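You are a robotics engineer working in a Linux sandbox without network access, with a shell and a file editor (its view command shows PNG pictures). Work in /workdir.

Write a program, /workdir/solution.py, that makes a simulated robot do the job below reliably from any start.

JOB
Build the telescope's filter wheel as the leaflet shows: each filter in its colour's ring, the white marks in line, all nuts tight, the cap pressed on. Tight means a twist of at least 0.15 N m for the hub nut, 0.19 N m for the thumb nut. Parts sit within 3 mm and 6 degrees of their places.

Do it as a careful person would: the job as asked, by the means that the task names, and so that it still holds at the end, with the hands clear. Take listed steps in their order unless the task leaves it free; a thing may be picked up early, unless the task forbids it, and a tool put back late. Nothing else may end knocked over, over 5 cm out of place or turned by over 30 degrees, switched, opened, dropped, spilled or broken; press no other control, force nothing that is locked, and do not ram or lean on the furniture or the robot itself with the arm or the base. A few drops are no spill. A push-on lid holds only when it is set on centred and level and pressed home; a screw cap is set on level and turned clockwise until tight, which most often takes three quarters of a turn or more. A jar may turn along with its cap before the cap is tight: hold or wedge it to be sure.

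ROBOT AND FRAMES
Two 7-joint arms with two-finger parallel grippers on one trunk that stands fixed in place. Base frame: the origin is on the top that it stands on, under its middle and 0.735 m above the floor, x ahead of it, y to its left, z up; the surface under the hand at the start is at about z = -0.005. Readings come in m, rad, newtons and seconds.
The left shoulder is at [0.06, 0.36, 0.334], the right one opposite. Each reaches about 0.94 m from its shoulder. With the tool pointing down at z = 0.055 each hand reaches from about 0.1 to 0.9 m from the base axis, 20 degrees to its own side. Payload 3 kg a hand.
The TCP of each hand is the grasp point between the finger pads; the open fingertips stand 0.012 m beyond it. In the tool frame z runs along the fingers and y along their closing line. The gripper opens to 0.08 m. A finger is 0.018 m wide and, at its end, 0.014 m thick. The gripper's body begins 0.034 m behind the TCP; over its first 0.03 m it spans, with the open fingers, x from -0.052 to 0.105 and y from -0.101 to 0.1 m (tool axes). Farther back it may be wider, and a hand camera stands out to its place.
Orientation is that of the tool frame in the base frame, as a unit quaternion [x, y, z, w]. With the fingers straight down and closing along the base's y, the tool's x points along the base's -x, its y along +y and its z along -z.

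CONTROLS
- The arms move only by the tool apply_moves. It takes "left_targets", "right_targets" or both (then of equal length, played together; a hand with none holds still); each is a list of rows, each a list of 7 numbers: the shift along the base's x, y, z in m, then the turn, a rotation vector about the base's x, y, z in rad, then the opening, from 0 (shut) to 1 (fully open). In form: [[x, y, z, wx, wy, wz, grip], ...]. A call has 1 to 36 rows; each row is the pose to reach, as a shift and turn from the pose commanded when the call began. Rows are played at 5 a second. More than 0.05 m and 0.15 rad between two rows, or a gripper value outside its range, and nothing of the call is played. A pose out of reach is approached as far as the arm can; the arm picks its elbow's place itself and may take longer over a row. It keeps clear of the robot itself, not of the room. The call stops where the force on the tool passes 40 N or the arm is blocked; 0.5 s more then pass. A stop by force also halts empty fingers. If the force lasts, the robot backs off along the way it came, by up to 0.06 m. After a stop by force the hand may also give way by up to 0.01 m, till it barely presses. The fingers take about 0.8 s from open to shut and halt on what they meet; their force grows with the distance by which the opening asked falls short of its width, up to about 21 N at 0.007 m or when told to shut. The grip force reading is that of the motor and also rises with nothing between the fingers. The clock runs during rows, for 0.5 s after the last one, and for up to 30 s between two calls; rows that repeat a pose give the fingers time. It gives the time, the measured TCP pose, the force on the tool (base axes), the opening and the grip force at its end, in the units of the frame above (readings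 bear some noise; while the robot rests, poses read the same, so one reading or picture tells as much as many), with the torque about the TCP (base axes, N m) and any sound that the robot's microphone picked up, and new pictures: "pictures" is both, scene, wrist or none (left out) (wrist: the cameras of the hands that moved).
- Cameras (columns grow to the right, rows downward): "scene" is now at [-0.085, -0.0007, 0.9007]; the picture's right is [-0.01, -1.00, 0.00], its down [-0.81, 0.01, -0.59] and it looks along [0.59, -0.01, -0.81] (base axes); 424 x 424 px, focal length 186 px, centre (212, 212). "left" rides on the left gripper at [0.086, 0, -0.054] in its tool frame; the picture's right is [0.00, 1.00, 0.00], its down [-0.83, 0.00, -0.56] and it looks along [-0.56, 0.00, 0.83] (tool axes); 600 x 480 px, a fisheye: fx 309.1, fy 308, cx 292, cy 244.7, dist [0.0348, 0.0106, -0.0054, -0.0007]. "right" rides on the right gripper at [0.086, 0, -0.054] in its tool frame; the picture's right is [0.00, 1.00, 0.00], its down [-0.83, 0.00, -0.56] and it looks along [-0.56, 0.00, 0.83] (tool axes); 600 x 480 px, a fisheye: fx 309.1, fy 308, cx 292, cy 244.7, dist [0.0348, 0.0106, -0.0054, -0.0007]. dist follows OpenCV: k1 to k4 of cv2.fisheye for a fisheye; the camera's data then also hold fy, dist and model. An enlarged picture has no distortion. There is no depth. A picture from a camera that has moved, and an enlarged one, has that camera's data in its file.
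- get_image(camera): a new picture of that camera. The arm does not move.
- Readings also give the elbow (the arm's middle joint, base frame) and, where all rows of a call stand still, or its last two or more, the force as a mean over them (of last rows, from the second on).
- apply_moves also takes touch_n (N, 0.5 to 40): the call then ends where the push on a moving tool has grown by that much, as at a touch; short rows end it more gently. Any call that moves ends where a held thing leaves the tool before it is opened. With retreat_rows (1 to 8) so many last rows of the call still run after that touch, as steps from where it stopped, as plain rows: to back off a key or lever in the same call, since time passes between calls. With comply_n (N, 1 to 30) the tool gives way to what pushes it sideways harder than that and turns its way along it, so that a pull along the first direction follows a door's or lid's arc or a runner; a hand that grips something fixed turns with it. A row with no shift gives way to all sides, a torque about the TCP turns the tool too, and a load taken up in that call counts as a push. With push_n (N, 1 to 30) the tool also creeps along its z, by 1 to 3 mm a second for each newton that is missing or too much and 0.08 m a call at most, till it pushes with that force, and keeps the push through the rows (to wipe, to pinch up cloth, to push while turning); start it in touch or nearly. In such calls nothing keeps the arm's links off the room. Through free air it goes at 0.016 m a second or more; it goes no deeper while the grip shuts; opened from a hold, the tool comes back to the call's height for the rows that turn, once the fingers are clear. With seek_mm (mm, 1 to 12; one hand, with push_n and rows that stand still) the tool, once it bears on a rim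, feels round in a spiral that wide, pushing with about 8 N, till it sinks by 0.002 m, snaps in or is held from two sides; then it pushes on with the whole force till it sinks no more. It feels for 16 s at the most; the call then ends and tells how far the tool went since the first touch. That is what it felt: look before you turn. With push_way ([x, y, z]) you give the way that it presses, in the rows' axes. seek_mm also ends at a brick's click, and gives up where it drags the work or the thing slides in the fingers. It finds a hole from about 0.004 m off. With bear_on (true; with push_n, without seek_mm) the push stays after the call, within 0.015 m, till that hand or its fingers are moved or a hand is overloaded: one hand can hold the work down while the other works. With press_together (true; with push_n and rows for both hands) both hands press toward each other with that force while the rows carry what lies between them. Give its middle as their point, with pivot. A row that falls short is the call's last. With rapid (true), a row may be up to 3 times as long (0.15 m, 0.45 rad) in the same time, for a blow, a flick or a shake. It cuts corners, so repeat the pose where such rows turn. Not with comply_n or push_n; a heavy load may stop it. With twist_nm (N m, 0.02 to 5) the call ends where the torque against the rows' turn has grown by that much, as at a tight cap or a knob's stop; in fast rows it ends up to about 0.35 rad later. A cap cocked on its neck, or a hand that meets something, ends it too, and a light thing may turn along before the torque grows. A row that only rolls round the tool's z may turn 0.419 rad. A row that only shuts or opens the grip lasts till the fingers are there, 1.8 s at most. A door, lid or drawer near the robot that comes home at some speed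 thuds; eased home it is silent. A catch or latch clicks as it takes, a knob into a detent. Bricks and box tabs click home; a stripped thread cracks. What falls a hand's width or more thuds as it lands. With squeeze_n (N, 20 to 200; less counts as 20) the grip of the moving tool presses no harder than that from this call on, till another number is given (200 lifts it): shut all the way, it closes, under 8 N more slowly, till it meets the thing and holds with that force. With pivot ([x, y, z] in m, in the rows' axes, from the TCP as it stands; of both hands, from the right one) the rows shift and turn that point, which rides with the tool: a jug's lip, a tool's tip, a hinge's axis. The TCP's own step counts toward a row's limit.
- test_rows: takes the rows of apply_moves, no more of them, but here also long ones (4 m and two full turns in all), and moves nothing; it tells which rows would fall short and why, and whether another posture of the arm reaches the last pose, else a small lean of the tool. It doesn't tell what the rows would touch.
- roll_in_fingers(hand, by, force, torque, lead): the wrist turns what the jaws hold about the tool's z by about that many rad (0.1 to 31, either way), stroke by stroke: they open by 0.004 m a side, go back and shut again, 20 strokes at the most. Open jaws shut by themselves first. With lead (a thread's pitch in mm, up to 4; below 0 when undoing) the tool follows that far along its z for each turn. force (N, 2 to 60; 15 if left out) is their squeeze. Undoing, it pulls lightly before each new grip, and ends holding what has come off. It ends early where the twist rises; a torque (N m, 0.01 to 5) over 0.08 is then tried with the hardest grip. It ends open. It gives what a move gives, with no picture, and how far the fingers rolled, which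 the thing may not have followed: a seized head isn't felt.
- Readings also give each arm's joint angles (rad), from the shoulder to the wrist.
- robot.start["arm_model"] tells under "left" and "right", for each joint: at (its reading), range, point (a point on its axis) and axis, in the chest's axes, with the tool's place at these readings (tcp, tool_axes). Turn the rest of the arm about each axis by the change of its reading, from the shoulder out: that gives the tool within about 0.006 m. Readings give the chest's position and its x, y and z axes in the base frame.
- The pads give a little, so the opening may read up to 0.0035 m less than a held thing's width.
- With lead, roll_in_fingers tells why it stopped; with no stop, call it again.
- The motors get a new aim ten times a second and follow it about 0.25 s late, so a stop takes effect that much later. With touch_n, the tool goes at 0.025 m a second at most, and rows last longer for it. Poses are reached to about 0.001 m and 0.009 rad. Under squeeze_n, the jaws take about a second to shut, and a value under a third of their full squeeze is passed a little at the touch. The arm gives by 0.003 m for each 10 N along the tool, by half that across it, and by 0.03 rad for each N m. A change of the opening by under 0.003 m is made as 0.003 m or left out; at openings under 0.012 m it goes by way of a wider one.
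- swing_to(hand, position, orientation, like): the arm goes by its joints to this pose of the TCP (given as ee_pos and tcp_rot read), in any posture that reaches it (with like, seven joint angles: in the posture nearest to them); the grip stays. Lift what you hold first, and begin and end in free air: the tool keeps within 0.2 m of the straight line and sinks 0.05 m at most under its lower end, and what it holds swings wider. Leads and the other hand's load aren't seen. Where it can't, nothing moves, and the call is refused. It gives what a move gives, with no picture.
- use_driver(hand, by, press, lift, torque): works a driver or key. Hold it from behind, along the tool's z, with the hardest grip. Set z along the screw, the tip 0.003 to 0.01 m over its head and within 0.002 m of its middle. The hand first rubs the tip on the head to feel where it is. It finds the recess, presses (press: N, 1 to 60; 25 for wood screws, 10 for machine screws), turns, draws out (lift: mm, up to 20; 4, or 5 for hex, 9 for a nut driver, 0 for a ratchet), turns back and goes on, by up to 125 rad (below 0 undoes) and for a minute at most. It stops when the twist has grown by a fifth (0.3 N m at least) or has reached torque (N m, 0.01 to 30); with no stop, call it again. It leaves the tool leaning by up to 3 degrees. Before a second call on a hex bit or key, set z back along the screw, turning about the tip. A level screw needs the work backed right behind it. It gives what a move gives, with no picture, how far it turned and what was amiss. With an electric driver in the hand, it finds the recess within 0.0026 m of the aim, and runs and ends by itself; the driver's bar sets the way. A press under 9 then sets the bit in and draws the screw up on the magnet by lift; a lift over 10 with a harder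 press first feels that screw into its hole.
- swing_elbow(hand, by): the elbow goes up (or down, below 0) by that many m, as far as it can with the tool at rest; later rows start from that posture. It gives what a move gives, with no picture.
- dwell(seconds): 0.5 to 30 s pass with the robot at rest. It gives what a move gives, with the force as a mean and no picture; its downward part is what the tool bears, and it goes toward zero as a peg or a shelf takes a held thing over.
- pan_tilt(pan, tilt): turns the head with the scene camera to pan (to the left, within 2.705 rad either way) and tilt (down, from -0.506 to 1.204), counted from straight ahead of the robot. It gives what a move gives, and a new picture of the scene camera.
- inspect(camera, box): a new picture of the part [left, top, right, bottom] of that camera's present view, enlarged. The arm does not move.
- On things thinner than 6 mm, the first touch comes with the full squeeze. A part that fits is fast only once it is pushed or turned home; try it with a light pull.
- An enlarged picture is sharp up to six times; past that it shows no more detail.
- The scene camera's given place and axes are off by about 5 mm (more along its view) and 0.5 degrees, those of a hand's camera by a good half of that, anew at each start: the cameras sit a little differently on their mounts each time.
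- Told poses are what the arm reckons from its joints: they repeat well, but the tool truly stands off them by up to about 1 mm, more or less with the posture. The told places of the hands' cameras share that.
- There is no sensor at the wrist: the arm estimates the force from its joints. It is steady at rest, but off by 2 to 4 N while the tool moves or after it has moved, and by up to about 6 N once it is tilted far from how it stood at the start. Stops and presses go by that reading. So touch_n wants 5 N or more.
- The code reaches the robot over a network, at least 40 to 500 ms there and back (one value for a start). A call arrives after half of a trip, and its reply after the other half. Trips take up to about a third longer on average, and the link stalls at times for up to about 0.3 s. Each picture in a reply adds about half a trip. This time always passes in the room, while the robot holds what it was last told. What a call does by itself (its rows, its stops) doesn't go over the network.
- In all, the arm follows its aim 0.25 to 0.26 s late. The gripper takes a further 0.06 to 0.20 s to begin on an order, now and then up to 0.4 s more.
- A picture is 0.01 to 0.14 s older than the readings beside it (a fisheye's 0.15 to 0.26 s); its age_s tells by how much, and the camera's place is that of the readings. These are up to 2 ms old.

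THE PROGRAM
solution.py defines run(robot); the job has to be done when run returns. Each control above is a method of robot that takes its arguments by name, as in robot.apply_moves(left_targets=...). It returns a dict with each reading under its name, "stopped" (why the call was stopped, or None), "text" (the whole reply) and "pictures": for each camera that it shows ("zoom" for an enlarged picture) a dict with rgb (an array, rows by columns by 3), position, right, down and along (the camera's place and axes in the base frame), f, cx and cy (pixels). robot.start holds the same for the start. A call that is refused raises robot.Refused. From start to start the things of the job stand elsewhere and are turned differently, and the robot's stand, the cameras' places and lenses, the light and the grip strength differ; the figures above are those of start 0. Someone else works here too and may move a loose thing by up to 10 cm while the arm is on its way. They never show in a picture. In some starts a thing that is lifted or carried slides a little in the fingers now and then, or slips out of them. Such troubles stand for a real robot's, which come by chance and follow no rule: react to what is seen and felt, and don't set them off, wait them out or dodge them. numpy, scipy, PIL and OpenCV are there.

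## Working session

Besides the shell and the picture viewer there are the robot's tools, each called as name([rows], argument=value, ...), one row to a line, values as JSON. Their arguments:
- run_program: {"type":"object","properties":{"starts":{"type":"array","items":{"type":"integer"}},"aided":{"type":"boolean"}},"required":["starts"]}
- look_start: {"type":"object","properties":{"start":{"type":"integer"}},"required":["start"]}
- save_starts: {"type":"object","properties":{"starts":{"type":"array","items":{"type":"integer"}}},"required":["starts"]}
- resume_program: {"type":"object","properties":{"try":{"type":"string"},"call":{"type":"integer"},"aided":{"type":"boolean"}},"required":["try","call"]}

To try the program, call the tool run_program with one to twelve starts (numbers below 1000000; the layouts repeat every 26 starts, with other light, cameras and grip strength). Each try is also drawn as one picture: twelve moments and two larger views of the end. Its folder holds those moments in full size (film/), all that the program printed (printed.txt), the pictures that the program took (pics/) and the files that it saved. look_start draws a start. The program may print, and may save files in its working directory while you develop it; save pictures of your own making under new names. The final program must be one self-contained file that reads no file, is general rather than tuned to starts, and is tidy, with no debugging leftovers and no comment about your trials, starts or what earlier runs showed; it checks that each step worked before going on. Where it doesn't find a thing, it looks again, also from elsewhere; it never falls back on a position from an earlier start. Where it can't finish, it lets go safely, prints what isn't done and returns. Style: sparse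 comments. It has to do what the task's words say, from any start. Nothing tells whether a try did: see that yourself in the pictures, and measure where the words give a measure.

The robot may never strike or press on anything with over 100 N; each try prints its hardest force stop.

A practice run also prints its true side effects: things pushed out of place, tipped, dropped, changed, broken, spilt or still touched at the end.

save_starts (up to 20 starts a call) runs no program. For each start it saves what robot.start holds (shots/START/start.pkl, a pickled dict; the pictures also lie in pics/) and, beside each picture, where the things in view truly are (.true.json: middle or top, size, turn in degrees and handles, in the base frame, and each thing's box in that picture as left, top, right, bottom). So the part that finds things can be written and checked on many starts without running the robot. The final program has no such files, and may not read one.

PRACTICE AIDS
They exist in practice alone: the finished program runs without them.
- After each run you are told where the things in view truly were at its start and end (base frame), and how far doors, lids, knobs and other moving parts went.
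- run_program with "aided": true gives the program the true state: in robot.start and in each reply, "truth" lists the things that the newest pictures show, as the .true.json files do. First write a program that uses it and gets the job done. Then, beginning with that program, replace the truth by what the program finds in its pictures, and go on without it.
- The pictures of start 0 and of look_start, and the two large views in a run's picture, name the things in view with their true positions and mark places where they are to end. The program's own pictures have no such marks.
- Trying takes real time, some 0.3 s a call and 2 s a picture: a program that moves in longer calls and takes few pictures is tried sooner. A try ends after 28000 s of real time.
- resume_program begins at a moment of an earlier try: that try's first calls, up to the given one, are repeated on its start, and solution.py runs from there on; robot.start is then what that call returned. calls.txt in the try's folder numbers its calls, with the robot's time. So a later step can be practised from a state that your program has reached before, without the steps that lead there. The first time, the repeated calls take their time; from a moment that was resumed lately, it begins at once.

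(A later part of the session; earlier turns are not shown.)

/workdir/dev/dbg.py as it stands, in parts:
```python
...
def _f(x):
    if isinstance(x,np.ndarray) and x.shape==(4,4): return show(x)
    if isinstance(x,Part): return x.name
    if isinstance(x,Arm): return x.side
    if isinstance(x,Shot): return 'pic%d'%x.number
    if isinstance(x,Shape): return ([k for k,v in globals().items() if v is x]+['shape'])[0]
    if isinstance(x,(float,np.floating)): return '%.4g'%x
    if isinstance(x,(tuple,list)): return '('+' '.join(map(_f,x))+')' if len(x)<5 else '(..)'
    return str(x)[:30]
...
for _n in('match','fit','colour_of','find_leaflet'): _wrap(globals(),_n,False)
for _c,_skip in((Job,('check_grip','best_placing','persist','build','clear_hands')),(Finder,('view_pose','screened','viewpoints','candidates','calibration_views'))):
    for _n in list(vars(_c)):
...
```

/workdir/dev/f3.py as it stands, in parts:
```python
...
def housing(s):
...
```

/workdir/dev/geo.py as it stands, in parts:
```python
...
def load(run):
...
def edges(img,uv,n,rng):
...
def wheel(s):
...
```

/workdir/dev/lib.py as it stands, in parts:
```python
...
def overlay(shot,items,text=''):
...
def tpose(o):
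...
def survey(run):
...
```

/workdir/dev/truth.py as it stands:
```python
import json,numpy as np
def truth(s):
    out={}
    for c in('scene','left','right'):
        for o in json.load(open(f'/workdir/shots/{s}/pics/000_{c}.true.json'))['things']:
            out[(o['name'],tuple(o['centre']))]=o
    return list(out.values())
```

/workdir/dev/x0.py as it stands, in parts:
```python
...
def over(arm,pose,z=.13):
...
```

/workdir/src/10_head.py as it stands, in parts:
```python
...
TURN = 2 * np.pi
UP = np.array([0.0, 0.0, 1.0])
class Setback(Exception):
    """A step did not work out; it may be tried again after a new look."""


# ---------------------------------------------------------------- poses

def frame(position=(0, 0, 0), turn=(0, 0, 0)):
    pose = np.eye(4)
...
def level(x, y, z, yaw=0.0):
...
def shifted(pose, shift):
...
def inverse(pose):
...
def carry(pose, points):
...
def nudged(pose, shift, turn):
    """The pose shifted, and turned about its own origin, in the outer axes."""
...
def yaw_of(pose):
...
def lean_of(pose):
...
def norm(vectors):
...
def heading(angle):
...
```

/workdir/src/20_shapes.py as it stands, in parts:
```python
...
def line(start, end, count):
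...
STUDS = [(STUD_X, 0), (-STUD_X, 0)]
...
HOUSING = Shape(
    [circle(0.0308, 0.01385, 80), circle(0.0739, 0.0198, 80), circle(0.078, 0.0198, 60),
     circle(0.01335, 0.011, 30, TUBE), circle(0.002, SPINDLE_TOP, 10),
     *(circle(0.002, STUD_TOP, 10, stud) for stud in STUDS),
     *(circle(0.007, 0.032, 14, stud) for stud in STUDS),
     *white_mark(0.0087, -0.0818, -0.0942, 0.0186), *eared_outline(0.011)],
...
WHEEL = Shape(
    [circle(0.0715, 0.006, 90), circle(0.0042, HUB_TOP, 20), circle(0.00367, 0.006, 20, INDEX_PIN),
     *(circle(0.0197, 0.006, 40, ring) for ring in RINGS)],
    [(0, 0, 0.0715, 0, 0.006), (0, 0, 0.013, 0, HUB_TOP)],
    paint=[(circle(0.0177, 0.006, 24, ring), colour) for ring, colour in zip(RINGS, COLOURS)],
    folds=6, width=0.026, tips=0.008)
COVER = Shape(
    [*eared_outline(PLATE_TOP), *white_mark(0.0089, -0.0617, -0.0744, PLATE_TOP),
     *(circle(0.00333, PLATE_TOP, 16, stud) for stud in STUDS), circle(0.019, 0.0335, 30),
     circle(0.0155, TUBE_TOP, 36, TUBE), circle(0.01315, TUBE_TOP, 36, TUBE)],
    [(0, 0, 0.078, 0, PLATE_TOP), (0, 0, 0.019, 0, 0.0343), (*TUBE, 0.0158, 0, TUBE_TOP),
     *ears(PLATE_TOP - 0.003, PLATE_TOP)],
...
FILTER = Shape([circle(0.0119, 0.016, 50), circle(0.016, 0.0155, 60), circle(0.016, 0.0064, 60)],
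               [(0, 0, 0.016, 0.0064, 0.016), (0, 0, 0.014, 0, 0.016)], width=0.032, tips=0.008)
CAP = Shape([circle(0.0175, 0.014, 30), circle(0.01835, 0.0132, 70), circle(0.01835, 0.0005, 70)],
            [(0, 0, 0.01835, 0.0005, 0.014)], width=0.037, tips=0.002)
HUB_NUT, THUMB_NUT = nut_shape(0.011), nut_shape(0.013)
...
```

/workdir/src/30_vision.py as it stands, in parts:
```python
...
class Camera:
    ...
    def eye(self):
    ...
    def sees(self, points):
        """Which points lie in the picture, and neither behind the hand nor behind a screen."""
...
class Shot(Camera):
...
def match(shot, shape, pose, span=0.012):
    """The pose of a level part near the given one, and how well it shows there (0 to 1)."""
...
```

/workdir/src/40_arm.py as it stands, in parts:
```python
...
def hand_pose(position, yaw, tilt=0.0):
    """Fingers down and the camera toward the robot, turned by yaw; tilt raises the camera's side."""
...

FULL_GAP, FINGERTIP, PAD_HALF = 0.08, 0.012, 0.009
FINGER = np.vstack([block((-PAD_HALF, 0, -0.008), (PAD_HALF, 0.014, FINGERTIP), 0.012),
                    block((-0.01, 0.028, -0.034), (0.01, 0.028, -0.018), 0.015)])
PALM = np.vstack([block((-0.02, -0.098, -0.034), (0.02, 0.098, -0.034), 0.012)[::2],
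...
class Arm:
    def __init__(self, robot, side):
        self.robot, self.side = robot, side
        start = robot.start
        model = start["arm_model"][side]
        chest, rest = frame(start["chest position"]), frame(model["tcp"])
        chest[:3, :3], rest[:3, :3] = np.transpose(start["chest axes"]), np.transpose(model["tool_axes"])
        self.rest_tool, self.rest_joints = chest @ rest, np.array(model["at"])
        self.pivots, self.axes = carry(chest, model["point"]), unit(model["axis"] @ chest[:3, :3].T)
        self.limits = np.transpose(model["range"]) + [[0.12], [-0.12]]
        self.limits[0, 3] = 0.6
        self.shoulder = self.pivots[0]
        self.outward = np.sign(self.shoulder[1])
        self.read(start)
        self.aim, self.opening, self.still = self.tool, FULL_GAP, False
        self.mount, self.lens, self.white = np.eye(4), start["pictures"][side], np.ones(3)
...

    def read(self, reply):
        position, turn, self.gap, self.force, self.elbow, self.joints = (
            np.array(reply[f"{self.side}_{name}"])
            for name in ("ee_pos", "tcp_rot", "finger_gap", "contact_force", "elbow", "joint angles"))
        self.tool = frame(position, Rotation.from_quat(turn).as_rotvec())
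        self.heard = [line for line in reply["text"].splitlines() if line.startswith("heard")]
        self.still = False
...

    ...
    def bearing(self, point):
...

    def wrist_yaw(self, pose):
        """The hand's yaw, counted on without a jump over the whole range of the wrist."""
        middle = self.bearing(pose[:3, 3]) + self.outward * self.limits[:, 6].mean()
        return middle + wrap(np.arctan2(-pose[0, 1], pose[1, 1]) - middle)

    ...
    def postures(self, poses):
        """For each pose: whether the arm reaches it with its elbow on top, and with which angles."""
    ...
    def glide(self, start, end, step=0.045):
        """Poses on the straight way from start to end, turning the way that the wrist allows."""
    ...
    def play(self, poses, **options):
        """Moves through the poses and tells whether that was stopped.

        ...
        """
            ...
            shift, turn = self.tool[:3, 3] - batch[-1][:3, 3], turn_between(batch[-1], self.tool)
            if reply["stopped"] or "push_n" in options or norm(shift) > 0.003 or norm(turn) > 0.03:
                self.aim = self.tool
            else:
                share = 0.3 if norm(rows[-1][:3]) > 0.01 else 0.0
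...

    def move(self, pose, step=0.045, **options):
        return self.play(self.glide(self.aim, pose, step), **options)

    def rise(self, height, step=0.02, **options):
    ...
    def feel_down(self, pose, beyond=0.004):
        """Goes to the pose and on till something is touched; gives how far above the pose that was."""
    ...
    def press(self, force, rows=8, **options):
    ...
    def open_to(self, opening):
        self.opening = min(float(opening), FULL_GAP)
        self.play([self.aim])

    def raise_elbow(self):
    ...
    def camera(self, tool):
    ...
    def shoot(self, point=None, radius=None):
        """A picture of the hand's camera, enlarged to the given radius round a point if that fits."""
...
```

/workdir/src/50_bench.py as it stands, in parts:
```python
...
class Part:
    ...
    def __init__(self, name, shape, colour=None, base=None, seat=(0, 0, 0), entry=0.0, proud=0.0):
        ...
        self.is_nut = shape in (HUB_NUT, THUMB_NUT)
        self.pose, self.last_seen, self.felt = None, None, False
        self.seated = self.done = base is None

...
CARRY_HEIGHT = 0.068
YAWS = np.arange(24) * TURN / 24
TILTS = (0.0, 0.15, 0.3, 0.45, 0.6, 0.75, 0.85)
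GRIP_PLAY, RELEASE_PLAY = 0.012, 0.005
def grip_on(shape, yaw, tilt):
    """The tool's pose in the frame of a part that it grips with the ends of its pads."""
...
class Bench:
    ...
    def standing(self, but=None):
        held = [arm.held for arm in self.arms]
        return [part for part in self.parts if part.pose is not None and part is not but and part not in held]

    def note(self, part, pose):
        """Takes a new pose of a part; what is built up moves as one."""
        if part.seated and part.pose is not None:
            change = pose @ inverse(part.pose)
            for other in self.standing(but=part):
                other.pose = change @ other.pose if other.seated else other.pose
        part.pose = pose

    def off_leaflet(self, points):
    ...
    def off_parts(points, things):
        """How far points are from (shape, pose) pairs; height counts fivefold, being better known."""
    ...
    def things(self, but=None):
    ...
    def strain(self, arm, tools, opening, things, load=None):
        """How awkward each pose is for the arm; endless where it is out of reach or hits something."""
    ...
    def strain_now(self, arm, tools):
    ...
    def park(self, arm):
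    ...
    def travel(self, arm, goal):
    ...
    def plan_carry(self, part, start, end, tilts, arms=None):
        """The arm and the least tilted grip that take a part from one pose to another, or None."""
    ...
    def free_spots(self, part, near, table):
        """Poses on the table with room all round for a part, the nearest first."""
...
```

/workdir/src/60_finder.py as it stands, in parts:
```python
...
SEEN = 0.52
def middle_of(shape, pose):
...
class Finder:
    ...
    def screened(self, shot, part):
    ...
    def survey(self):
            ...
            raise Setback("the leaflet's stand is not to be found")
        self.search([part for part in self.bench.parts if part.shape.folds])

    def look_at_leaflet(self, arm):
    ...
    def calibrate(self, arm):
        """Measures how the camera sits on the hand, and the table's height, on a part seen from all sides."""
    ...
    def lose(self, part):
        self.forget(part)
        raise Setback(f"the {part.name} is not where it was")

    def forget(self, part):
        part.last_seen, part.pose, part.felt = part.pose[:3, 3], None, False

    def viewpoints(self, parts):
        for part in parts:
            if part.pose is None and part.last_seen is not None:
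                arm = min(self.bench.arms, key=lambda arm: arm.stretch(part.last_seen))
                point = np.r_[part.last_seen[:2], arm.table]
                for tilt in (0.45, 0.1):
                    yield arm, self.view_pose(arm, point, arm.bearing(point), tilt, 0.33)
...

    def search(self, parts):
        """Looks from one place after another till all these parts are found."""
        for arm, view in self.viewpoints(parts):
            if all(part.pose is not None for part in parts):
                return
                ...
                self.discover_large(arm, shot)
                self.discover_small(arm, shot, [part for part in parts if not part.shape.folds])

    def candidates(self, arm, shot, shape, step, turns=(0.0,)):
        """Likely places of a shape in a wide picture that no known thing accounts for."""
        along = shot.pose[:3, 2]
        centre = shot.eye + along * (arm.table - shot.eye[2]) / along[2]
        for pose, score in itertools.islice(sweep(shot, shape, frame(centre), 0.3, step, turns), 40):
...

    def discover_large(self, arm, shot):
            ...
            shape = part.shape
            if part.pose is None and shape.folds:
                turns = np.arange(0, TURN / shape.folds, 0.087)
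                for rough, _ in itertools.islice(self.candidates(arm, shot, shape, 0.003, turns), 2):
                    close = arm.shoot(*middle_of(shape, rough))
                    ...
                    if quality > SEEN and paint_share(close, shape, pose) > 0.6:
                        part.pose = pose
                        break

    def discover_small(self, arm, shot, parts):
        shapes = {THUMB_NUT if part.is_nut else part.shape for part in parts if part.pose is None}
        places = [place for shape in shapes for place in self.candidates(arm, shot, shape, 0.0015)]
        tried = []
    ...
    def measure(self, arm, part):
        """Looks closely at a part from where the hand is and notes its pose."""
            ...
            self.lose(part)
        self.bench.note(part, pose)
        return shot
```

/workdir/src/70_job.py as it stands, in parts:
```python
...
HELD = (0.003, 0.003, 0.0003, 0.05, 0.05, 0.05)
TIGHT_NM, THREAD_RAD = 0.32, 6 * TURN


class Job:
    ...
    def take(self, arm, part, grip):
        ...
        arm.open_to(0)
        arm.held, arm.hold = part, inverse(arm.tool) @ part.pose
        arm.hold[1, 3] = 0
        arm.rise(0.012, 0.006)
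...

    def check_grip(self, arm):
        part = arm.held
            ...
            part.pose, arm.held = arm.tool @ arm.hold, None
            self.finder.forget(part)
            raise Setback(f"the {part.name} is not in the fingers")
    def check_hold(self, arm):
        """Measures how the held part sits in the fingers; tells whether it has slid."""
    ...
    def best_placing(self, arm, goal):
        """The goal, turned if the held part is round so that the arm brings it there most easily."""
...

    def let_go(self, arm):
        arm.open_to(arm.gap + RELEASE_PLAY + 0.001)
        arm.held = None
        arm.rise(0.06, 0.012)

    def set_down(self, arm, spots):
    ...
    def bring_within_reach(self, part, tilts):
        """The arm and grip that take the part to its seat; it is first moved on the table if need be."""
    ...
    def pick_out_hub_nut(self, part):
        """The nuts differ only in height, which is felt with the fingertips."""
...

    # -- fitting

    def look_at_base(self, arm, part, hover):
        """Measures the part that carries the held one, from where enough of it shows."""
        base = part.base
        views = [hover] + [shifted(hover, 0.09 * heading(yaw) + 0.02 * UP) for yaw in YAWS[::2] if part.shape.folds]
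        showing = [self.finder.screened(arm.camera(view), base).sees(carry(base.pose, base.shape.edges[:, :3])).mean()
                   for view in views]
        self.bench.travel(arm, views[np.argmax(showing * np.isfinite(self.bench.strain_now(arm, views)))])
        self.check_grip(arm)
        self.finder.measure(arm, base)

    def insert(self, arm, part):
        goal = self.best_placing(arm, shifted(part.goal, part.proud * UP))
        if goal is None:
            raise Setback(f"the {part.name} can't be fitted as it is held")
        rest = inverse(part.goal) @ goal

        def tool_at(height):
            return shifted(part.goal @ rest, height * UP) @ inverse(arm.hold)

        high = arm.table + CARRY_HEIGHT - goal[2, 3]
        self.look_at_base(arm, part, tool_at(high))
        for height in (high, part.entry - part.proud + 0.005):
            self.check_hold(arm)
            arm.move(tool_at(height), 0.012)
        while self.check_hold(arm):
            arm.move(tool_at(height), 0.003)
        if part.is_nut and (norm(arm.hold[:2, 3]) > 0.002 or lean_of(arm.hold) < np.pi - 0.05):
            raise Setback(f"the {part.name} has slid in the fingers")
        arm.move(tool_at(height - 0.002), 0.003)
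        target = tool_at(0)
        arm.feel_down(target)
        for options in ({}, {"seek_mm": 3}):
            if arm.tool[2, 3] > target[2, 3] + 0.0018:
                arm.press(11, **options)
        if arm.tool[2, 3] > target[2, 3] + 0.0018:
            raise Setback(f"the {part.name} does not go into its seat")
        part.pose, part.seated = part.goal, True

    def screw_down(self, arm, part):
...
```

```bash
cd /workdir && cat >> dev/lib.py <<'E'

def runshots(run):
    d=pickle.load(open(run+'/shots.pkl','rb')); fs=sorted([f for f in glob.glob(run+'/pics/*.png') if '/000_' not in f],key=lambda f:int(f.split('/')[-1].split('_')[0]))
    fs=[f for f in fs if 'scene' not in f][-len(d):]
    def get(i):
        s=d[i]; sh=Shot(dict(s['lens'],rgb=cv2.imread(fs[i])[...,::-1].copy()),s['mount'],s['tool'],s['gap']); sh.white=s['white']; sh.info=s; sh.file=fs[i]; return sh
    return get,len(d)
def P(x,y,z,yaw=0): return level(x/1e3,y/1e3,z/1e3,np.radians(yaw))
def sheet(ims,cols=3,w=500,h=450,name='/workdir/dev/m.png'):
    out=[]
    for im in ims:
        k=min(w/im.shape[1],h/im.shape[0]); r=cv2.resize(im,None,fx=k,fy=k,interpolation=cv2.INTER_AREA); c=np.zeros((h,w,3),np.uint8); c[:r.shape[0],:r.shape[1]]=r[:h,:w]; out.append(c)
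    while len(out)%cols: out.append(out[0]*0)
    cv2.imwrite(name,np.vstack([np.hstack(out[i:i+cols]) for i in range(0,len(out),cols)]))
E
cat > dev/v.py <<'E'
from lib import *
import sys
get,n=runshots(glob.glob('/workdir/runs/'+sys.argv[1])[0])
ids=[int(a) for a in sys.argv[2:]]
sheet([overlay(get(i),[],str(i)) for i in ids],min(3,len(ids)))
E
cd dev; python3 - <<'E'
from lib import *
get,n=runshots('/workdir/runs/012_start6')
sheet([overlay(get(110),[(WHEEL,P(583,61.2,8.4,95.1))],'110'),overlay(get(109),[(WHEEL,P(583,61.2,8.4,95.1))],'109'),overlay(get(113),[(HOUSING,P(582.8,59.5,-7.1,95.4))],'113'),overlay(get(114),[],'114'),overlay(get(116),[],'116'),overlay(get(117),[(COVER,P(583,60.2,14.2,95.2))],'117')])
E
```

```text
(no output)
```

View /workdir/dev/m.png

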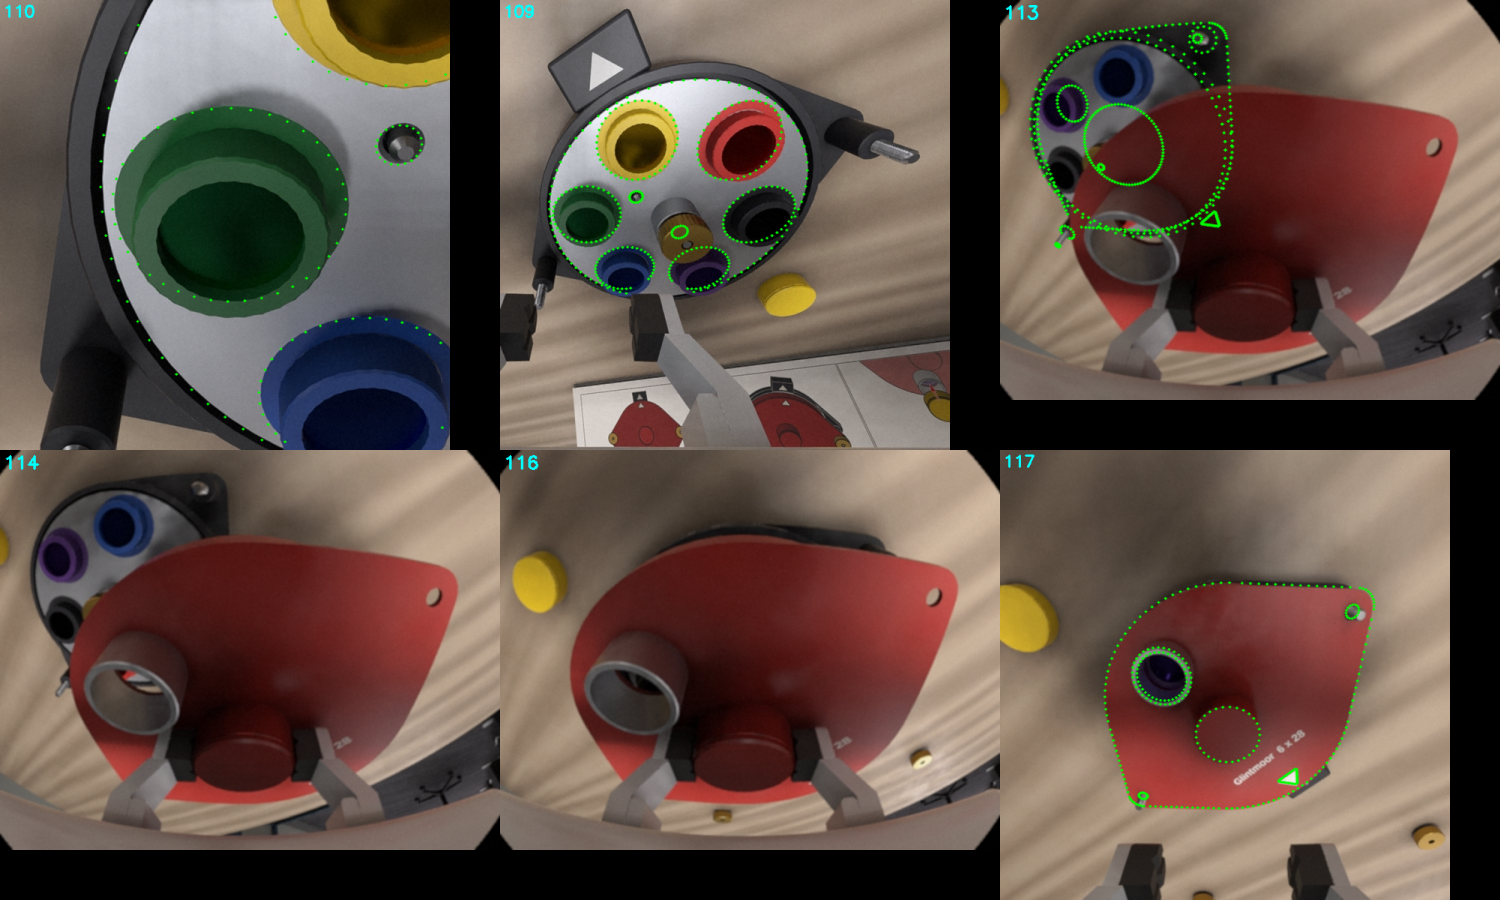

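```bash
cd /workdir && cat dev/truth.py; ls dev; head -5 runs/012_start6/calls.txt; tail -2 runs/012_start6/calls.txt; cd dev; python3 - <<'E'
from lib import *
for s in (1,15):
    for o in truth(s): print(s,o['name'],o['centre'],o['yaw'],o['foot_top_z'])
E
```

```text
import json,numpy as np
def truth(s):
    out={}
    for c in('scene','left','right'):
        for o in json.load(open(f'/workdir/shots/{s}/pics/000_{c}.true.json'))['things']:
            out[(o['name'],tuple(o['centre']))]=o
    return list(out.values())
base0.py
build.py
dbg.py
f1.py
f2.py
f3.py
geo.py
k1.py
l1.py
layouts.png
layouts.py
leaflet.png
lib.py
m.png
m1.png
m2.png
m3.png
mont.py
t1.py
t2.py
t3.py
t4.py
t5.py
t6.py
t7.py
truth.py
v.py
x0.py
x1.py
x2.py
1 1.3 s apply_moves
2 2.7 s apply_moves
3 5.3 s apply_moves
4 7.7 s apply_moves
5 8.8 s dwell
813 1168.0 s dwell
814 1168.1 s get_image
1 wheel housing [0.743, 0.079, 0.02] -172.0 [-0.004, 0.044]
1 filter wheel [0.476, -0.098, 0.006] 91.0 [-0.004, 0.017]
1 filter cell [0.552, -0.239, 0.004] 148.0 [-0.004, 0.012]
1 filter cell [0.587, 0.025, 0.004] 89.0 [-0.004, 0.012]
1 filter cell [0.366, 0.021, 0.004] -23.0 [-0.004, 0.012]
1 filter cell [0.763, -0.265, 0.004] 136.0 [-0.004, 0.012]
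1 filter cell [0.453, -0.269, 0.004] 20.0 [-0.004, 0.012]
1 filter cell [0.578, 0.091, 0.004] 134.0 [-0.004, 0.012]
1 wheel cover [0.467, 0.3, 0.013] 174.0 [-0.004, 0.03]
1 hub nut [0.353, 0.153, 0.001] 76.0 [-0.004, 0.007]
1 thumb nut [0.764, 0.253, 0.002] -76.0 [-0.004, 0.009]
1 thumb nut [0.52, 0.028, 0.002] 13.0 [-0.004, 0.009]
1 dust cap [0.437, 0.108, 0.003] -15.0 [-0.004, 0.01]
15 wheel housing [0.732, 0.117, 0.02] 95.0 [-0.004, 0.044]
15 filter wheel [0.716, -0.13, 0.006] 134.0 [-0.004, 0.017]
15 filter cell [0.577, 0.178, 0.004] 75.0 [-0.004, 0.012]
15 filter cell [0.839, -0.015, 0.004] 80.0 [-0.004, 0.012]
15 filter cell [0.799, -0.301, 0.004] -17.0 [-0.004, 0.012]
15 filter cell [0.89, -0.266, 0.004] -67.0 [-0.004, 0.012]
15 filter cell [0.877, 0.117, 0.004] 85.0 [-0.004, 0.012]
15 wheel cover [0.7, 0.478, 0.013] 101.0 [-0.004, 0.03]
15 hub nut [0.916, -0.102, 0.001] -44.0 [-0.004, 0.007]
15 thumb nut [0.833, 0.294, 0.002] -110.0 [-0.004, 0.009]
15 thumb nut [0.912, 0.196, 0.002] -129.0 [-0.004, 0.009]
15 dust cap [0.582, 0.073, 0.003] 137.0 [-0.004, 0.01]
15 leaflet [0.425, 0.012, 0.128] 96.0 [-0.004, 0.261]
```

```bash
cd /workdir && cp -r src /workdir/dev/src_v1 && python3 - <<'E'
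import re
def sub(f,a,b,n=1):
    s=open(f).read(); assert s.count(a)>=1,(f,a); open(f,'w').write(s.replace(a,b) if n==0 else s.replace(a,b,n))
f='src/10_head.py'
sub(f,'''    """A step did not work out; it may be tried again after a new look."""
''','''    """A step did not work out; it may be tried again after a new look."""


class DeadEnd(Exception):
    """The job can't be finished."""
''')
f='src/40_arm.py'
sub(f,'''FULL_GAP, FINGERTIP, PAD_HALF = 0.08, 0.012, 0.009
''','''FULL_GAP, FINGERTIP, PAD_HALF = 0.08, 0.012, 0.009
CREEP_PER_NEWTON = 0.00047
''')
sub(f,'''        self.read(start)
''','''        self.heard = ""
        self.read(start)
''')
sub(f,'''        position, turn, self.gap, self.force, self.elbow, self.joints = (
            np.array(reply[f"{self.side}_{name}"])
            for name in ("ee_pos", "tcp_rot", "finger_gap", "contact_force", "elbow", "joint angles"))''',
'''        position, turn, self.gap, self.moment, self.elbow, self.joints = (
            np.array(reply[f"{self.side}_{name}"])
            for name in ("ee_pos", "tcp_rot", "finger_gap", "moment", "elbow", "joint angles"))''')
sub(f,'''        self.heard = [line for line in reply["text"].splitlines() if line.startswith("heard")]''',
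'''        self.heard += " ".join(line for line in reply["text"].splitlines() if line.startswith("heard"))''')
sub(f,'''    def wrist_yaw(self, pose):
        """The hand's yaw, counted on without a jump over the whole range of the wrist."""
        middle = self.bearing(pose[:3, 3]) + self.outward * self.limits[:, 6].mean()
''','''    def middle_yaw(self, point):
        return self.bearing(point) + self.outward * self.limits[:, 6].mean()

    def wrist_yaw(self, pose):
        """The hand's yaw, counted on without a jump over the whole range of the wrist."""
        middle = self.middle_yaw(pose[:3, 3])
''')
sub(f,'''            if reply["stopped"] or "push_n" in options or norm(shift) > 0.003 or norm(turn) > 0.03:
                self.aim = self.tool
''','''            if "push_n" in options and not reply["stopped"]:
                self.aim = shifted(batch[-1], (shift[2] - CREEP_PER_NEWTON * options["push_n"]) * UP)
            elif reply["stopped"] or norm(shift) > 0.003 or norm(turn) > 0.03:
                self.aim = self.tool
''')
sub(f,'''        return self.play(self.glide(self.aim, pose, step), **options)''','''        return self.play(self.glide(self.tool, pose, step), **options)''')
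sub(f,'''        self.opening = min(float(opening), FULL_GAP)
        self.play([self.aim])
''','''        self.opening = min(float(opening), FULL_GAP)
        self.read(self.robot.apply_moves(**{f"{self.side}_targets": [[0.0] * 6 + [self.opening / FULL_GAP]]}))
''')
f='src/50_bench.py'
sub(f,'''        self.pose, self.last_seen, self.felt = None, None, False
''','''        self.pose, self.known, self.missed, self.felt = np.eye(4), False, 0, False
''')
sub(f,'''        return [part for part in self.parts if part.pose is not None and part is not but and part not in held]

    def note(self, part, pose):
        """Takes a new pose of a part; what is built up moves as one."""
        if part.seated and part.pose is not None:
            change = pose @ inverse(part.pose)
            for other in self.standing(but=part):
                other.pose = change @ other.pose if other.seated else other.pose
        part.pose = pose
''','''        return [part for part in self.parts if part.known and part is not but and part not in held]

    @property
    def top(self):
        """The uppermost large part of what is built up, by which all of that is seen."""
        return [part for part in self.parts if part.seated and part.shape.folds][-1]

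    def joined(self, part):
        return [other for other in self.parts if other.seated] if part.seated else [part]

    def note(self, part, pose):
        change = pose @ inverse(part.pose)
        for other in self.joined(part):
            other.pose, other.known, other.missed = change @ other.pose, True, 0

    def forget(self, part):
        for other in self.joined(part):
            other.known = other.felt = False
''')
f='src/60_finder.py'
sub(f,'''        self.forget(part)
        raise Setback(f"the {part.name} is not where it was")

    def forget(self, part):
        part.last_seen, part.pose, part.felt = part.pose[:3, 3], None, False
''','''        self.bench.forget(part)
        raise Setback(f"the {part.name} is not where it was")
''')
sub(f,'''            if part.pose is None and part.last_seen is not None:
                arm = min(self.bench.arms, key=lambda arm: arm.stretch(part.last_seen))
                point = np.r_[part.last_seen[:2], arm.table]
''','''            if not part.known and part.pose[:3, 3].any():
                arm = min(self.bench.arms, key=lambda arm: arm.stretch(part.pose[:3, 3]))
                point = np.r_[part.pose[:2, 3], arm.table]
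''')
sub(f,'all(part.pose is not None for part in parts)','all(part.known for part in parts)')
sub(f,'''    def candidates(self, arm, shot, shape, step, turns=(0.0,)):''','''    def candidates(self, shot, shape, height, step, turns=(0.0,)):''')
sub(f,'along * (arm.table - shot.eye[2])','along * (height - shot.eye[2])')
sub(f,'''            if part.pose is None and shape.folds:
                turns = np.arange(0, TURN / shape.folds, 0.087)
                for rough, _ in itertools.islice(self.candidates(arm, shot, shape, 0.003, turns), 2):''',
'''            if shape.folds and not part.known and (part is self.bench.top or not part.seated):
                turns = np.arange(0, TURN / shape.folds, 0.087)
                height = arm.table + part.seated * part.seat[2, 3]
                for rough, _ in itertools.islice(self.candidates(shot, shape, height, 0.003, turns), 2):''')
sub(f,'''                        part.pose = pose
''','''                        self.bench.note(part, pose)
''',0)
sub(f,'for part in parts if part.pose is None','for part in parts if not part.known',0)
sub(f,'self.candidates(arm, shot, shape, 0.0015)','self.candidates(shot, shape, arm.table, 0.0015)')
sub(f,'[part for part in parts if not part.shape.folds])','[part for part in parts if not part.shape.folds and not part.seated])')
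sub(f,'''                self.forget(part)''','''                self.bench.forget(part)''')
f='src/70_job.py'
sub(f,'self.finder.forget(part)','self.bench.forget(part)',0)
s=open(f).read()
i=s.index('    # -- fitting')
s=s[:i]+'''    # -- fitting

    def look_at_stack(self, arm, hover):
        """Measures what is built up, from near a pose where the held part hides little of it."""
        top = self.bench.top
        views = [hover]
        if arm.held.shape.folds:
            views += [shifted(hover, aside * heading(yaw) + 0.03 * UP) for aside in (0.1, 0.15) for yaw in YAWS[::2]]
        showing = [self.finder.screened(arm.camera(view), top).sees(carry(top.pose, top.shape.edges[:, :3])).mean()
                   for view in views]
        self.bench.travel(arm, views[np.argmax(showing * np.isfinite(self.bench.strain_now(arm, views)))])
        self.check_grip(arm)
        self.finder.measure(arm, top)

    def insert(self, arm, part):
        goal = self.best_placing(arm, shifted(part.goal, part.proud * UP))
        if goal is None:
            raise Setback(f"the {part.name} can't be fitted as it is held")
        rest = inverse(part.goal) @ goal

        def tool_at(height):
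            return shifted(part.goal @ rest, height * UP) @ inverse(arm.hold)

        high, low = arm.table + CARRY_HEIGHT - goal[2, 3], part.entry - part.proud + 0.005
        self.look_at_stack(arm, tool_at(high))
        self.check_hold(arm)
        arm.play(arm.glide(arm.tool, tool_at(high), 0.02) + arm.glide(tool_at(high), tool_at(low), 0.012))
        for _ in range(4):
            if not self.check_hold(arm):
                break
            arm.move(tool_at(low), 0.003)
        if part.is_nut and (norm(arm.hold[:2, 3]) > 0.002 or lean_of(arm.hold) < np.pi - 0.05):
            raise Setback(f"the {part.name} has slid in the fingers")
        arm.move(tool_at(low - 0.002), 0.003)
        target = tool_at(0)
        arm.feel_down(target)
        for options in ({}, {"seek_mm": 3}):
            if arm.tool[2, 3] > target[2, 3] + 0.0018:
                arm.press(11, **options)
        self.check_grip(arm)
        if arm.tool[2, 3] > target[2, 3] + 0.0018:
            raise Setback(f"the {part.name} does not go into its seat")
        part.pose, part.seated, arm.held = part.goal, True, None

    def draw_near(self, arm):
        """Slides the housing by the part just fitted, if a stud stands too far out to be worked on."""
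        bench = self.bench
        loose = [(part.shape, part.pose) for part in bench.standing() if not part.seated]
        studs = carry(bench.housing.pose, [(*stud, 0) for stud in STUDS])
        outline = carry(bench.housing.pose, HOUSING.edges[:, :3] * (1, 1, 0))

        def cost(shift):
            stretch = np.min([other.stretch(studs + shift) for other in bench.arms], 0).max()
            room = min(bench.off_parts(outline + shift, loose).min(), bench.off_leaflet(outline + shift).min() - 0.05)
            return 5 * max(stretch - UPRIGHT_REACH, 0) + norm(shift) * (1 if room > 0.015 else 100)

        shift = min((length * heading(yaw) for length in (0, 0.01, 0.02, 0.03, 0.04) for yaw in YAWS), key=cost)
        if shift.any():
            arm.move(shifted(arm.tool, shift), 0.004)
            bench.note(bench.housing, shifted(bench.housing.pose, shift))

    def stroke_round(self, arm, part, axis):
        """The longest run of yaws, clockwise, through which the hand can turn round a nut."""
        yaws = arm.middle_yaw(axis) + 0.14 * np.arange(18, -19, -1)
        yaws = yaws[np.isfinite(self.bench.strain(arm, [hand_pose(axis, yaw) for yaw in yaws],
                                                  NUT_OPENING, self.bench.things(but=part)))]
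        stroke = max(np.split(yaws, np.flatnonzero(np.diff(yaws) < -0.2) + 1), key=len)
        if len(stroke) < 4:
            raise Setback(f"there is no room to turn the {part.name}")
        return stroke

    def screw_down(self, arm, part):
        """Turns a nut on stroke by stroke, bearing down so that the housing can't turn along."""
        start = np.r_[arm.tool[:2, 3], (part.goal @ grip_on(part.shape, 0, 0))[2, 3] + part.proud]
        stroke = self.stroke_round(arm, part, start - part.proud * UP)
        arm.open_to(NUT_OPENING)
        if not stroke[-1] - 0.14 < arm.wrist_yaw(arm.tool) < stroke[0] + 0.14:
            self.bench.travel(arm, hand_pose(start, np.median(stroke)))
        stroke = stroke[max(0, len(stroke) - 20) // 2:][:20]
        turned, firm = 0.0, 0
        while firm < 3:
            if turned > THREAD_RAD + 2 * TURN:
                raise Setback(f"the {part.name} does not get tight")
            place = start - part.proud * min(turned / THREAD_RAD, 1) * UP
            arm.move(hand_pose(place, stroke[0]))
            arm.open_to(0)
            before = arm.wrist_yaw(arm.tool)
            stopped = arm.play([hand_pose(place, yaw) for yaw in stroke[1:]], push_n=10, twist_nm=TIGHT_NM)
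            gain = before - arm.wrist_yaw(arm.tool)
            turned += max(gain, 0.2)
            firm = firm + 1 if stopped and gain < 0.4 else int(stopped)
            if firm == 3:
                self.twist_held(arm)
            arm.open_to(NUT_OPENING)

    def twist_held(self, arm):
        """Twists the gripped nut on a little; gives the torque that ends as the fingers open."""
        arm.move(nudged(arm.tool, -0.003 * UP, -0.07 * UP))
        loaded = arm.moment[2]
        arm.open_to(NUT_OPENING)
        return loaded - arm.moment[2]

    def press_home(self, arm):
        for force in (28, 30):
            arm.press(force, rows=14)
            if "snap" in arm.heard:
                return

    def check_seat(self, arm, part, shot=None):
        """Looks whether a part sits where it belongs on the part that carries it."""
        shot = shot or arm.shoot(*middle_of(part.shape, part.goal))
        pose, quality = match(self.finder.screened(shot, part), part.shape, part.goal)
        error = inverse(part.goal) @ pose
        if (quality < SEEN or norm(error[:3, 3]) > 0.002 or abs(yaw_of(error)) * bool(part.shape.folds) > 0.08
                or abs(self.bench.housing.pose[2, 3] - arm.table) > 0.004):
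            part.seated = part.done = False
            self.bench.forget(part)
            raise Setback(f"the {part.name} is not in its seat")
        part.pose = pose

    def check_inside(self, arm):
        """A last look at all that the cover will hide, and at the studs that it goes over."""
        bench = self.bench
        views = [hand_pose(carry(bench.wheel.pose, 0.11 * UP), yaw) for yaw in YAWS]
        bench.travel(arm, views[bench.strain_now(arm, views).argmin()])
        shot = self.finder.measure(arm, bench.housing)
        for part in bench.joined(bench.housing)[1:]:
            self.check_seat(arm, part, shot)

    def fit_part(self, part):
        if part.seated:
            arm = self.return_to(part)
        else:
            if part.shape is HUB_NUT:
                self.pick_out_hub_nut(part)
            arm, grip = self.bring_within_reach(part, TILTS[:1] if part.is_nut else TILTS[:3])
            if part.shape is COVER:
                self.check_inside(arm)
            self.take(arm, part, grip)
            self.insert(arm, part)
        if part.shape.folds:
            self.draw_near(arm)
        elif part.is_nut:
            self.screw_down(arm, part)
        elif part.shape is CAP:
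            self.press_home(arm)
        self.let_go(arm, 0.1 if part.shape.folds else 0.07)
        self.finder.measure(arm, part if part.shape is COVER else part.base)
        self.check_seat(arm, part)
        part.done = True

    # -- the whole

    def clear_hands(self):
        for arm in self.bench.arms:
            if arm.held:
                with contextlib.suppress(Setback):
                    self.check_grip(arm)
            if arm.held:
                self.set_down(arm, self.bench.free_spots(arm.held, arm.tool @ arm.hold, arm.table))
            elif arm.aim[2, 3] < arm.table + CARRY_HEIGHT:
                self.let_go(arm)

    def persist(self, step, needed, wanted=()):
        """Tries a step till it works; parts that are only wanted are looked for just once."""
        for _ in range(8):
            try:
                self.clear_hands()
                sought = needed + [part for part in wanted if not part.missed and part not in needed]
                self.finder.search(sought)
                for part in sought:
                    part.missed += not part.known
                for part in needed:
                    if part.missed:
                        raise (DeadEnd if part.missed > 1 else Setback)(f"the {part.name} is not to be found")
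                return step()
            except Setback as setback:
                print(f"Trying again: {setback}.")
        raise DeadEnd("a step failed too often")

    def build(self):
        bench = self.bench
        self.persist(self.finder.survey, [])
        for arm in bench.arms:
            self.persist(lambda: self.finder.calibrate(arm), [bench.housing, bench.wheel, bench.cover])
        for part in bench.parts[1:]:
            self.persist(lambda: self.fit_part(part), [part.base, part], bench.parts)

    def finish(self):
        with contextlib.suppress(Setback):
            self.clear_hands()
        for arm in self.bench.arms:
            with contextlib.suppress(Setback):
                self.bench.park(arm)


def run(robot):
    job = Job(robot)
    try:
        job.build()
    except (DeadEnd, robot.Refused) as reason:
        print(f"Giving up: {reason}.")
    job.finish()
    left_over = [part.name for part in job.bench.parts if not part.done]
    print(f"Not done: {', '.join(left_over)}." if left_over else "The filter wheel is built.")
'''
open(f,'w').write(s)
sub(f,'''TIGHT_NM, THREAD_RAD = 0.32, 6 * TURN
''','''TIGHT_NM, THREAD_RAD, NUT_OPENING = 0.32, 6 * TURN, 0.033
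UPRIGHT_REACH = 0.775
''')
sub(f,'''    def let_go(self, arm):
        arm.open_to(arm.gap + RELEASE_PLAY + 0.001)
        arm.held = None
        arm.rise(0.06, 0.012)
''','''    def let_go(self, arm, rise=0.06):
        if arm.opening == 0:
            arm.open_to(arm.gap + RELEASE_PLAY + 0.001)
        arm.held = None
        arm.move(shifted(arm.tool, rise * UP), 0.012)
''')
sub(f,'''    def check_grip(self, arm):''','''    def return_to(self, part):
        """Grips a part that is already in its seat; gives the arm."""
        plan = self.bench.plan_carry(part, part.pose, part.pose, TILTS[:1] if part.is_nut else TILTS)
        if not plan:
            raise Setback(f"the {part.name} is out of reach")
        arm, grip = plan
        self.bench.travel(arm, shifted(part.pose @ grip, 0.07 * UP))
        arm.open_to(part.shape.width + GRIP_PLAY)
        self.finder.measure(arm, self.bench.top)
        arm.move(shifted(part.pose @ grip, part.proud * UP), 0.005, touch_n=9)
        arm.open_to(0)
        return arm

    def check_grip(self, arm):''')
sub(f,'''        arm.held, arm.hold = part, inverse(arm.tool) @ part.pose
''','''        arm.held, arm.hold, arm.heard = part, inverse(arm.tool) @ part.pose, ""
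''')
sub('src/60_finder.py','''        self.search([part for part in self.bench.parts if part.shape.folds])
''','')
E
grep -n "pose is" src/*.py; grep -n "leaflet" dev/t*.py | head
```

```text
src/10_head.py:5:Lengths are in metres; a pose is a 4 x 4 matrix, and a part's origin is the middle of its foot.
src/50_bench.py:91:        """How awkward each pose is for the arm; endless where it is out of reach or hits something."""
src/70_job.py:94:                     if pose is not None), None)
dev/t4.py:5:    S,T=survey(r); L=tpose([o for o in T if o['name']=='leaflet'][0])@level(0,0,0,-np.pi/2)
dev/t4.py:7:print([o for o in T if o['name']=='leaflet'])
dev/t7.py:5:    S,T=survey(r); L=tpose([o for o in T if o['name']=='leaflet'][0])@level(0,-.0965,0,-np.pi/2); W={}; o=r[-2:]
dev/t7.py:8:        t=time.time(); p,q=find_leaflet(s['shot'],-.005); 
```

```bash
cd /workdir && cat > dev/ed.py <<'E'
def sub(f,a,b,n=1):
    f='/workdir/'+f; s=open(f).read(); assert s.count(a)>=1,(f,a); open(f,'w').write(s.replace(a,b) if n==0 else s.replace(a,b,n))
def between(f,a,b,new):
    f='/workdir/'+f; s=open(f).read(); i=s.index(a); j=s.index(b,i+1); open(f,'w').write(s[:i]+new+s[j:])
H,S,V,A,B,F,J=['src/'+n+'.py' for n in('10_head','20_shapes','30_vision','40_arm','50_bench','60_finder','70_job')]
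E
cd dev && python3 - <<'E'
from ed import *
between(J,'    def check_seat(','    def fit_part','''    def sits(self, arm, part):
        shot = arm.shoot(*middle_of(part.shape, part.goal))
        pose, quality = match(self.finder.screened(shot, part), part.shape, part.goal)
        error = inverse(part.goal) @ pose
        if (quality < SEEN or norm(error[:3, 3]) > 0.002 or abs(yaw_of(error)) > 0.08
                or abs(self.bench.housing.pose[2, 3] - arm.table) > 0.004):
            return False
        part.pose = pose
        return True

    def view_stack(self, arm):
        """Goes over what is built up, to see it from another side than the hand last did."""
        views = [hand_pose(carry(self.bench.top.pose, 0.11 * UP), arm.wrist_yaw(arm.aim) + yaw) for yaw in YAWS[4:-6]]
        self.bench.travel(arm, views[self.bench.strain_now(arm, views).argmin()])

    def check_seats(self, arm, parts):
        """Looks, if need be from several sides, whether parts sit where they belong."""
        for look in range(3):
            if look:
                self.view_stack(arm)
            self.finder.measure(arm, parts[0] if parts[0].shape is COVER else parts[0].base)
            parts = [part for part in parts if not self.sits(arm, part)]
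            if not parts:
                return
        parts[0].seated = parts[0].done = False
        self.bench.forget(parts[0])
        raise Setback(f"the {parts[0].name} is not in its seat")

''')
sub(J,'''                self.check_inside(arm)
''','''                self.view_stack(arm)
                self.check_seats(arm, self.bench.joined(part.base)[1:])
''')
sub(J,'''        self.finder.measure(arm, part if part.shape is COVER else part.base)
        self.check_seat(arm, part)
''','''        self.check_seats(arm, [part])
''')
sub('dev/dbg.py',"'persist','build','clear_hands'","'persist','build','clear_hands','let_go','approach'")
sub('dev/dbg.py',"    if isinstance(x,Part)","    if isinstance(x,np.ndarray) and x.ndim==1 and len(x)>3: return '%d values %.2f..%.2f'%(len(x),x[0],x[-1])\n    if isinstance(x,Part)")
E
cat > mock.py <<'E'
from lib import *
import lib,time
ST=pickle.load(open('/workdir/shots/0/start.pkl','rb'))
class Fake:
    class Refused(Exception): pass
    start=ST
def layout(k,rng):
    T=list(truth(k))
    more=truth(k+26) 
    for r in glob.glob('/workdir/runs/011_start%d'%(k+52)): more=more+survey(r)[1]
    for o in more:
        if not any(o['name']==p['name'] and norm(np.array(o['centre'])-p['centre'])<.05 for p in T): T.append(o)
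    return T
def dry(k,verbose=False,T=None):
    rng=np.random.default_rng(k); T=T or layout(k,rng); job=Job(Fake()); b=job.bench; out=[]
    L=[o for o in T if o['name']=='leaflet']
    b.leaflet=tpose(L[0])@level(0,-.0965,0,-np.pi/2) if L else None
    if not L: out.append('(no leaflet)')
    names={HOUSING:'wheel housing',WHEEL:'filter wheel',COVER:'wheel cover',FILTER:'filter cell',CAP:'dust cap',HUB_NUT:'hub nut',THUMB_NUT:'thumb nut'}
    for p in list(b.parts):
        c=[o for o in T if o['name']==names[p.shape]]
        if c: T.remove(c[0]); p.pose=tpose(c[0]); p.known=True; p.felt=True
        else: b.parts.remove(p); out.append('(no %s)'%p.name)
    def play(self,poses,**o):
        ok,j=self.postures(poses)
        if not ok.all(): out.append('!reach(%s %.3f)'%(sys._getframe(2).f_code.co_name,self.stretch(poses[int(np.argmin(ok))][:3,3])))
        self.aim=self.tool=poses[-1]; return False
    def open_to(self,o): self.opening=o; self.gap=o if o else .03
    Arm.play=play; Arm.open_to=open_to; Arm.raise_elbow=lambda s:None; Arm.shoot=lambda s,*a:None
    Arm.feel_down=lambda s,p,beyond=0:s.move(p)
    job.finder.measure=job.finder.review=lambda *a:None
    def ch(arm): arm.gap=arm.held.shape.width
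    job.check_hold=job.check_grip=ch; job.sits=lambda *a:True
    def screw(arm,part): out.append('%s:%d'%(part.name[0],len(job.stroke_round(arm,part,arm.tool[:3,3]-.006*UP))))
    job.screw_down=screw
    take=job.take; sd=job.set_down; dn=job.draw_near
    def t(arm,part,grip):
        tilt=np.pi-lean_of(grip)
        if tilt>.01 or verbose: out.append('[%s %s tilt %.2f @%.3f]'%(arm.side[0],part.name,tilt,arm.stretch(part.pose[:3,3])))
        take(arm,part,grip)
    def s(arm,spots): p=arm.held; sd(arm,spots); out.append('stage(%s %.2f %.2f)'%(p.name,*p.pose[:2,3]))
    def d(arm):
        p=b.housing.pose[:3,3].copy(); dn(arm); q=b.housing.pose[:3,3]-p
        if norm(q)>.001: out.append('draw(%.0f %.0f)'%(*q[:2]*1e3,))
    job.take=t; job.set_down=s; job.draw_near=d
    for a in b.arms: a.table=-.004; a.rise(.33-a.aim[2,3])
    t0=time.time()
    for p in b.parts[1:]:
        try: job.fit_part(p)
        except Setback as e:
            out.append('FAIL(%s)'%e)
            for a in b.arms: a.held=None; a.rise(.06)
            p.pose,p.seated=p.goal,True
    print(k,'%.0fs'%(time.time()-t0),' '.join(out),flush=True)
if __name__=='__main__':
    import multiprocessing
    with multiprocessing.Pool(4) as pool: pool.map(dry,[int(a) for a in sys.argv[1:]] or range(20),1)
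E
nproc; OMP_NUM_THREADS=1 python3 mock.py 2>&1 | sort -n
```

```text
2
0 3s h:37 !reach(travel 0.324) !reach(take 0.324) !reach(travel 0.324) t:37 t:37
1 4s draw(-39 10) [l hub nut tilt 0.15 @0.359] stage(hub nut 0.38 0.16) h:37 [l black filter tilt 0.30 @0.457] [r red filter tilt 0.30 @0.709] [r yellow filter tilt 0.15 @0.403] draw(-9 5) t:37 t:37
2 4s [r hub nut tilt 0.45 @0.506] stage(hub nut 0.44 0.02) h:37 [r red filter tilt 0.15 @0.324] t:37 t:37
3 4s h:37 [r black filter tilt 0.15 @0.279] !reach(travel 0.279) !reach(take 0.279) !reach(travel 0.279) [r green filter tilt 0.15 @0.802] [l thumb nut 1 tilt 0.30 @0.833] stage(thumb nut 1 0.76 0.08) t:37 [r thumb nut 2 tilt 0.15 @0.800] stage(thumb nut 2 0.74 -0.04) t:37
4 5s FAIL(the hub nut is out of reach) [r black filter tilt 0.45 @0.280] !reach(travel 0.279) !reach(take 0.279) !reach(travel 0.279) stage(black filter 0.30 -0.18) [r black filter tilt 0.15 @0.300] !reach(travel 0.300) !reach(take 0.300) !reach(travel 0.300) FAIL(the thumb nut 1 is out of reach) FAIL(the thumb nut 2 is out of reach) FAIL(the dust cap is out of reach)
5 4s FAIL(the hub nut is out of reach) [r black filter tilt 0.15 @0.806] t:37 t:37 FAIL(the dust cap is out of reach)
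6 4s FAIL(the hub nut is out of reach) t:37 [l thumb nut 2 tilt 0.15 @0.798] stage(thumb nut 2 0.78 0.12) t:37 FAIL(the dust cap is out of reach)
7 5s [r hub nut tilt 0.30 @0.471] stage(hub nut 0.52 -0.18) h:37 [r black filter tilt 0.60 @0.428] stage(black filter 0.52 -0.24) [r red filter tilt 0.15 @0.798] [r yellow filter tilt 0.15 @0.822] [l green filter tilt 0.15 @0.805] [l thumb nut 1 tilt 0.30 @0.827] stage(thumb nut 1 0.80 0.22) t:37 t:37
8 4s h:37 [r blue filter tilt 0.15 @0.816] [l thumb nut 1 tilt 0.15 @0.823] stage(thumb nut 1 0.78 0.12) t:37 t:37
9 4s FAIL(the hub nut is out of reach) [r black filter tilt 0.15 @0.330] !reach(travel 0.330) !reach(travel 0.330) t:37 [l thumb nut 2 tilt 0.60 @0.874] stage(thumb nut 2 0.78 0.12) t:37 FAIL(the dust cap is out of reach)
10 4s FAIL(the hub nut is out of reach) !reach(travel 0.315) !reach(take 0.315) !reach(take 0.315) !reach(rise 0.315) !reach(travel 0.315) t:37 t:37 FAIL(the dust cap is out of reach)
11 4s FAIL(the hub nut is out of reach) [r green filter tilt 0.15 @0.229] !reach(travel 0.229) !reach(take 0.229) !reach(take 0.229) !reach(rise 0.229) !reach(travel 0.229) t:37 t:37 FAIL(the dust cap is out of reach)
12 5s FAIL(the hub nut is out of reach) [r black filter tilt 0.45 @0.860] stage(black filter 0.78 -0.12) [l red filter tilt 0.75 @0.884] stage(red filter 0.76 0.08) t:37 [l thumb nut 2 tilt 0.45 @0.858] stage(thumb nut 2 0.76 0.08) t:37 FAIL(the dust cap is out of reach)
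13 4s FAIL(the hub nut is out of reach) [r black filter tilt 0.30 @0.830] FAIL(the thumb nut 1 is out of reach) FAIL(the thumb nut 2 is out of reach) FAIL(the dust cap is out of reach)
14 5s [l hub nut tilt 0.30 @0.462] stage(hub nut 0.50 0.20) h:37 [r blue filter tilt 0.15 @0.440] [l yellow filter tilt 0.45 @0.864] stage(yellow filter 0.76 0.08) [r green filter tilt 0.15 @0.472] t:37 t:37 [r dust cap tilt 0.30 @0.571]
15 20s [r wheel tilt 0.30 @0.695] FAIL(there is no room to set the wheel down) FAIL(the hub nut is out of reach) FAIL(the purple filter is out of reach) FAIL(there is no room to set the black filter down) [r red filter tilt 0.30 @0.835] FAIL(there is no room to set the red filter down) [l yellow filter tilt 0.45 @0.852] stage(yellow filter 0.80 0.22) FAIL(the green filter is out of reach) t:37 [l thumb nut 2 tilt 0.60 @0.868] stage(thumb nut 2 0.80 0.22) t:37 [l dust cap tilt 0.30 @0.596]
16 4s h:37 [l purple filter tilt 0.45 @0.868] stage(purple filter 0.74 0.04) t:37 t:37
17 4s h:37 [l red filter tilt 0.30 @0.846] [l green filter tilt 0.15 @0.520] t:37 [l thumb nut 2 tilt 0.45 @0.394] stage(thumb nut 2 0.46 0.22) t:37 [l dust cap tilt 0.30 @0.384]
18 5s [l hub nut tilt 0.45 @0.491] stage(hub nut 0.46 0.02) h:37 [r black filter tilt 0.45 @0.470] stage(black filter 0.44 -0.04) t:37 [l thumb nut 2 tilt 0.45 @0.863] stage(thumb nut 2 0.80 0.20) t:37
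19 3s FAIL(the hub nut is out of reach) [r red filter tilt 0.45 @0.865] stage(red filter 0.78 -0.12) [r green filter tilt 0.30 @0.512] FAIL(the thumb nut 1 is out of reach) FAIL(the thumb nut 2 is out of reach) FAIL(the dust cap is out of reach)
```

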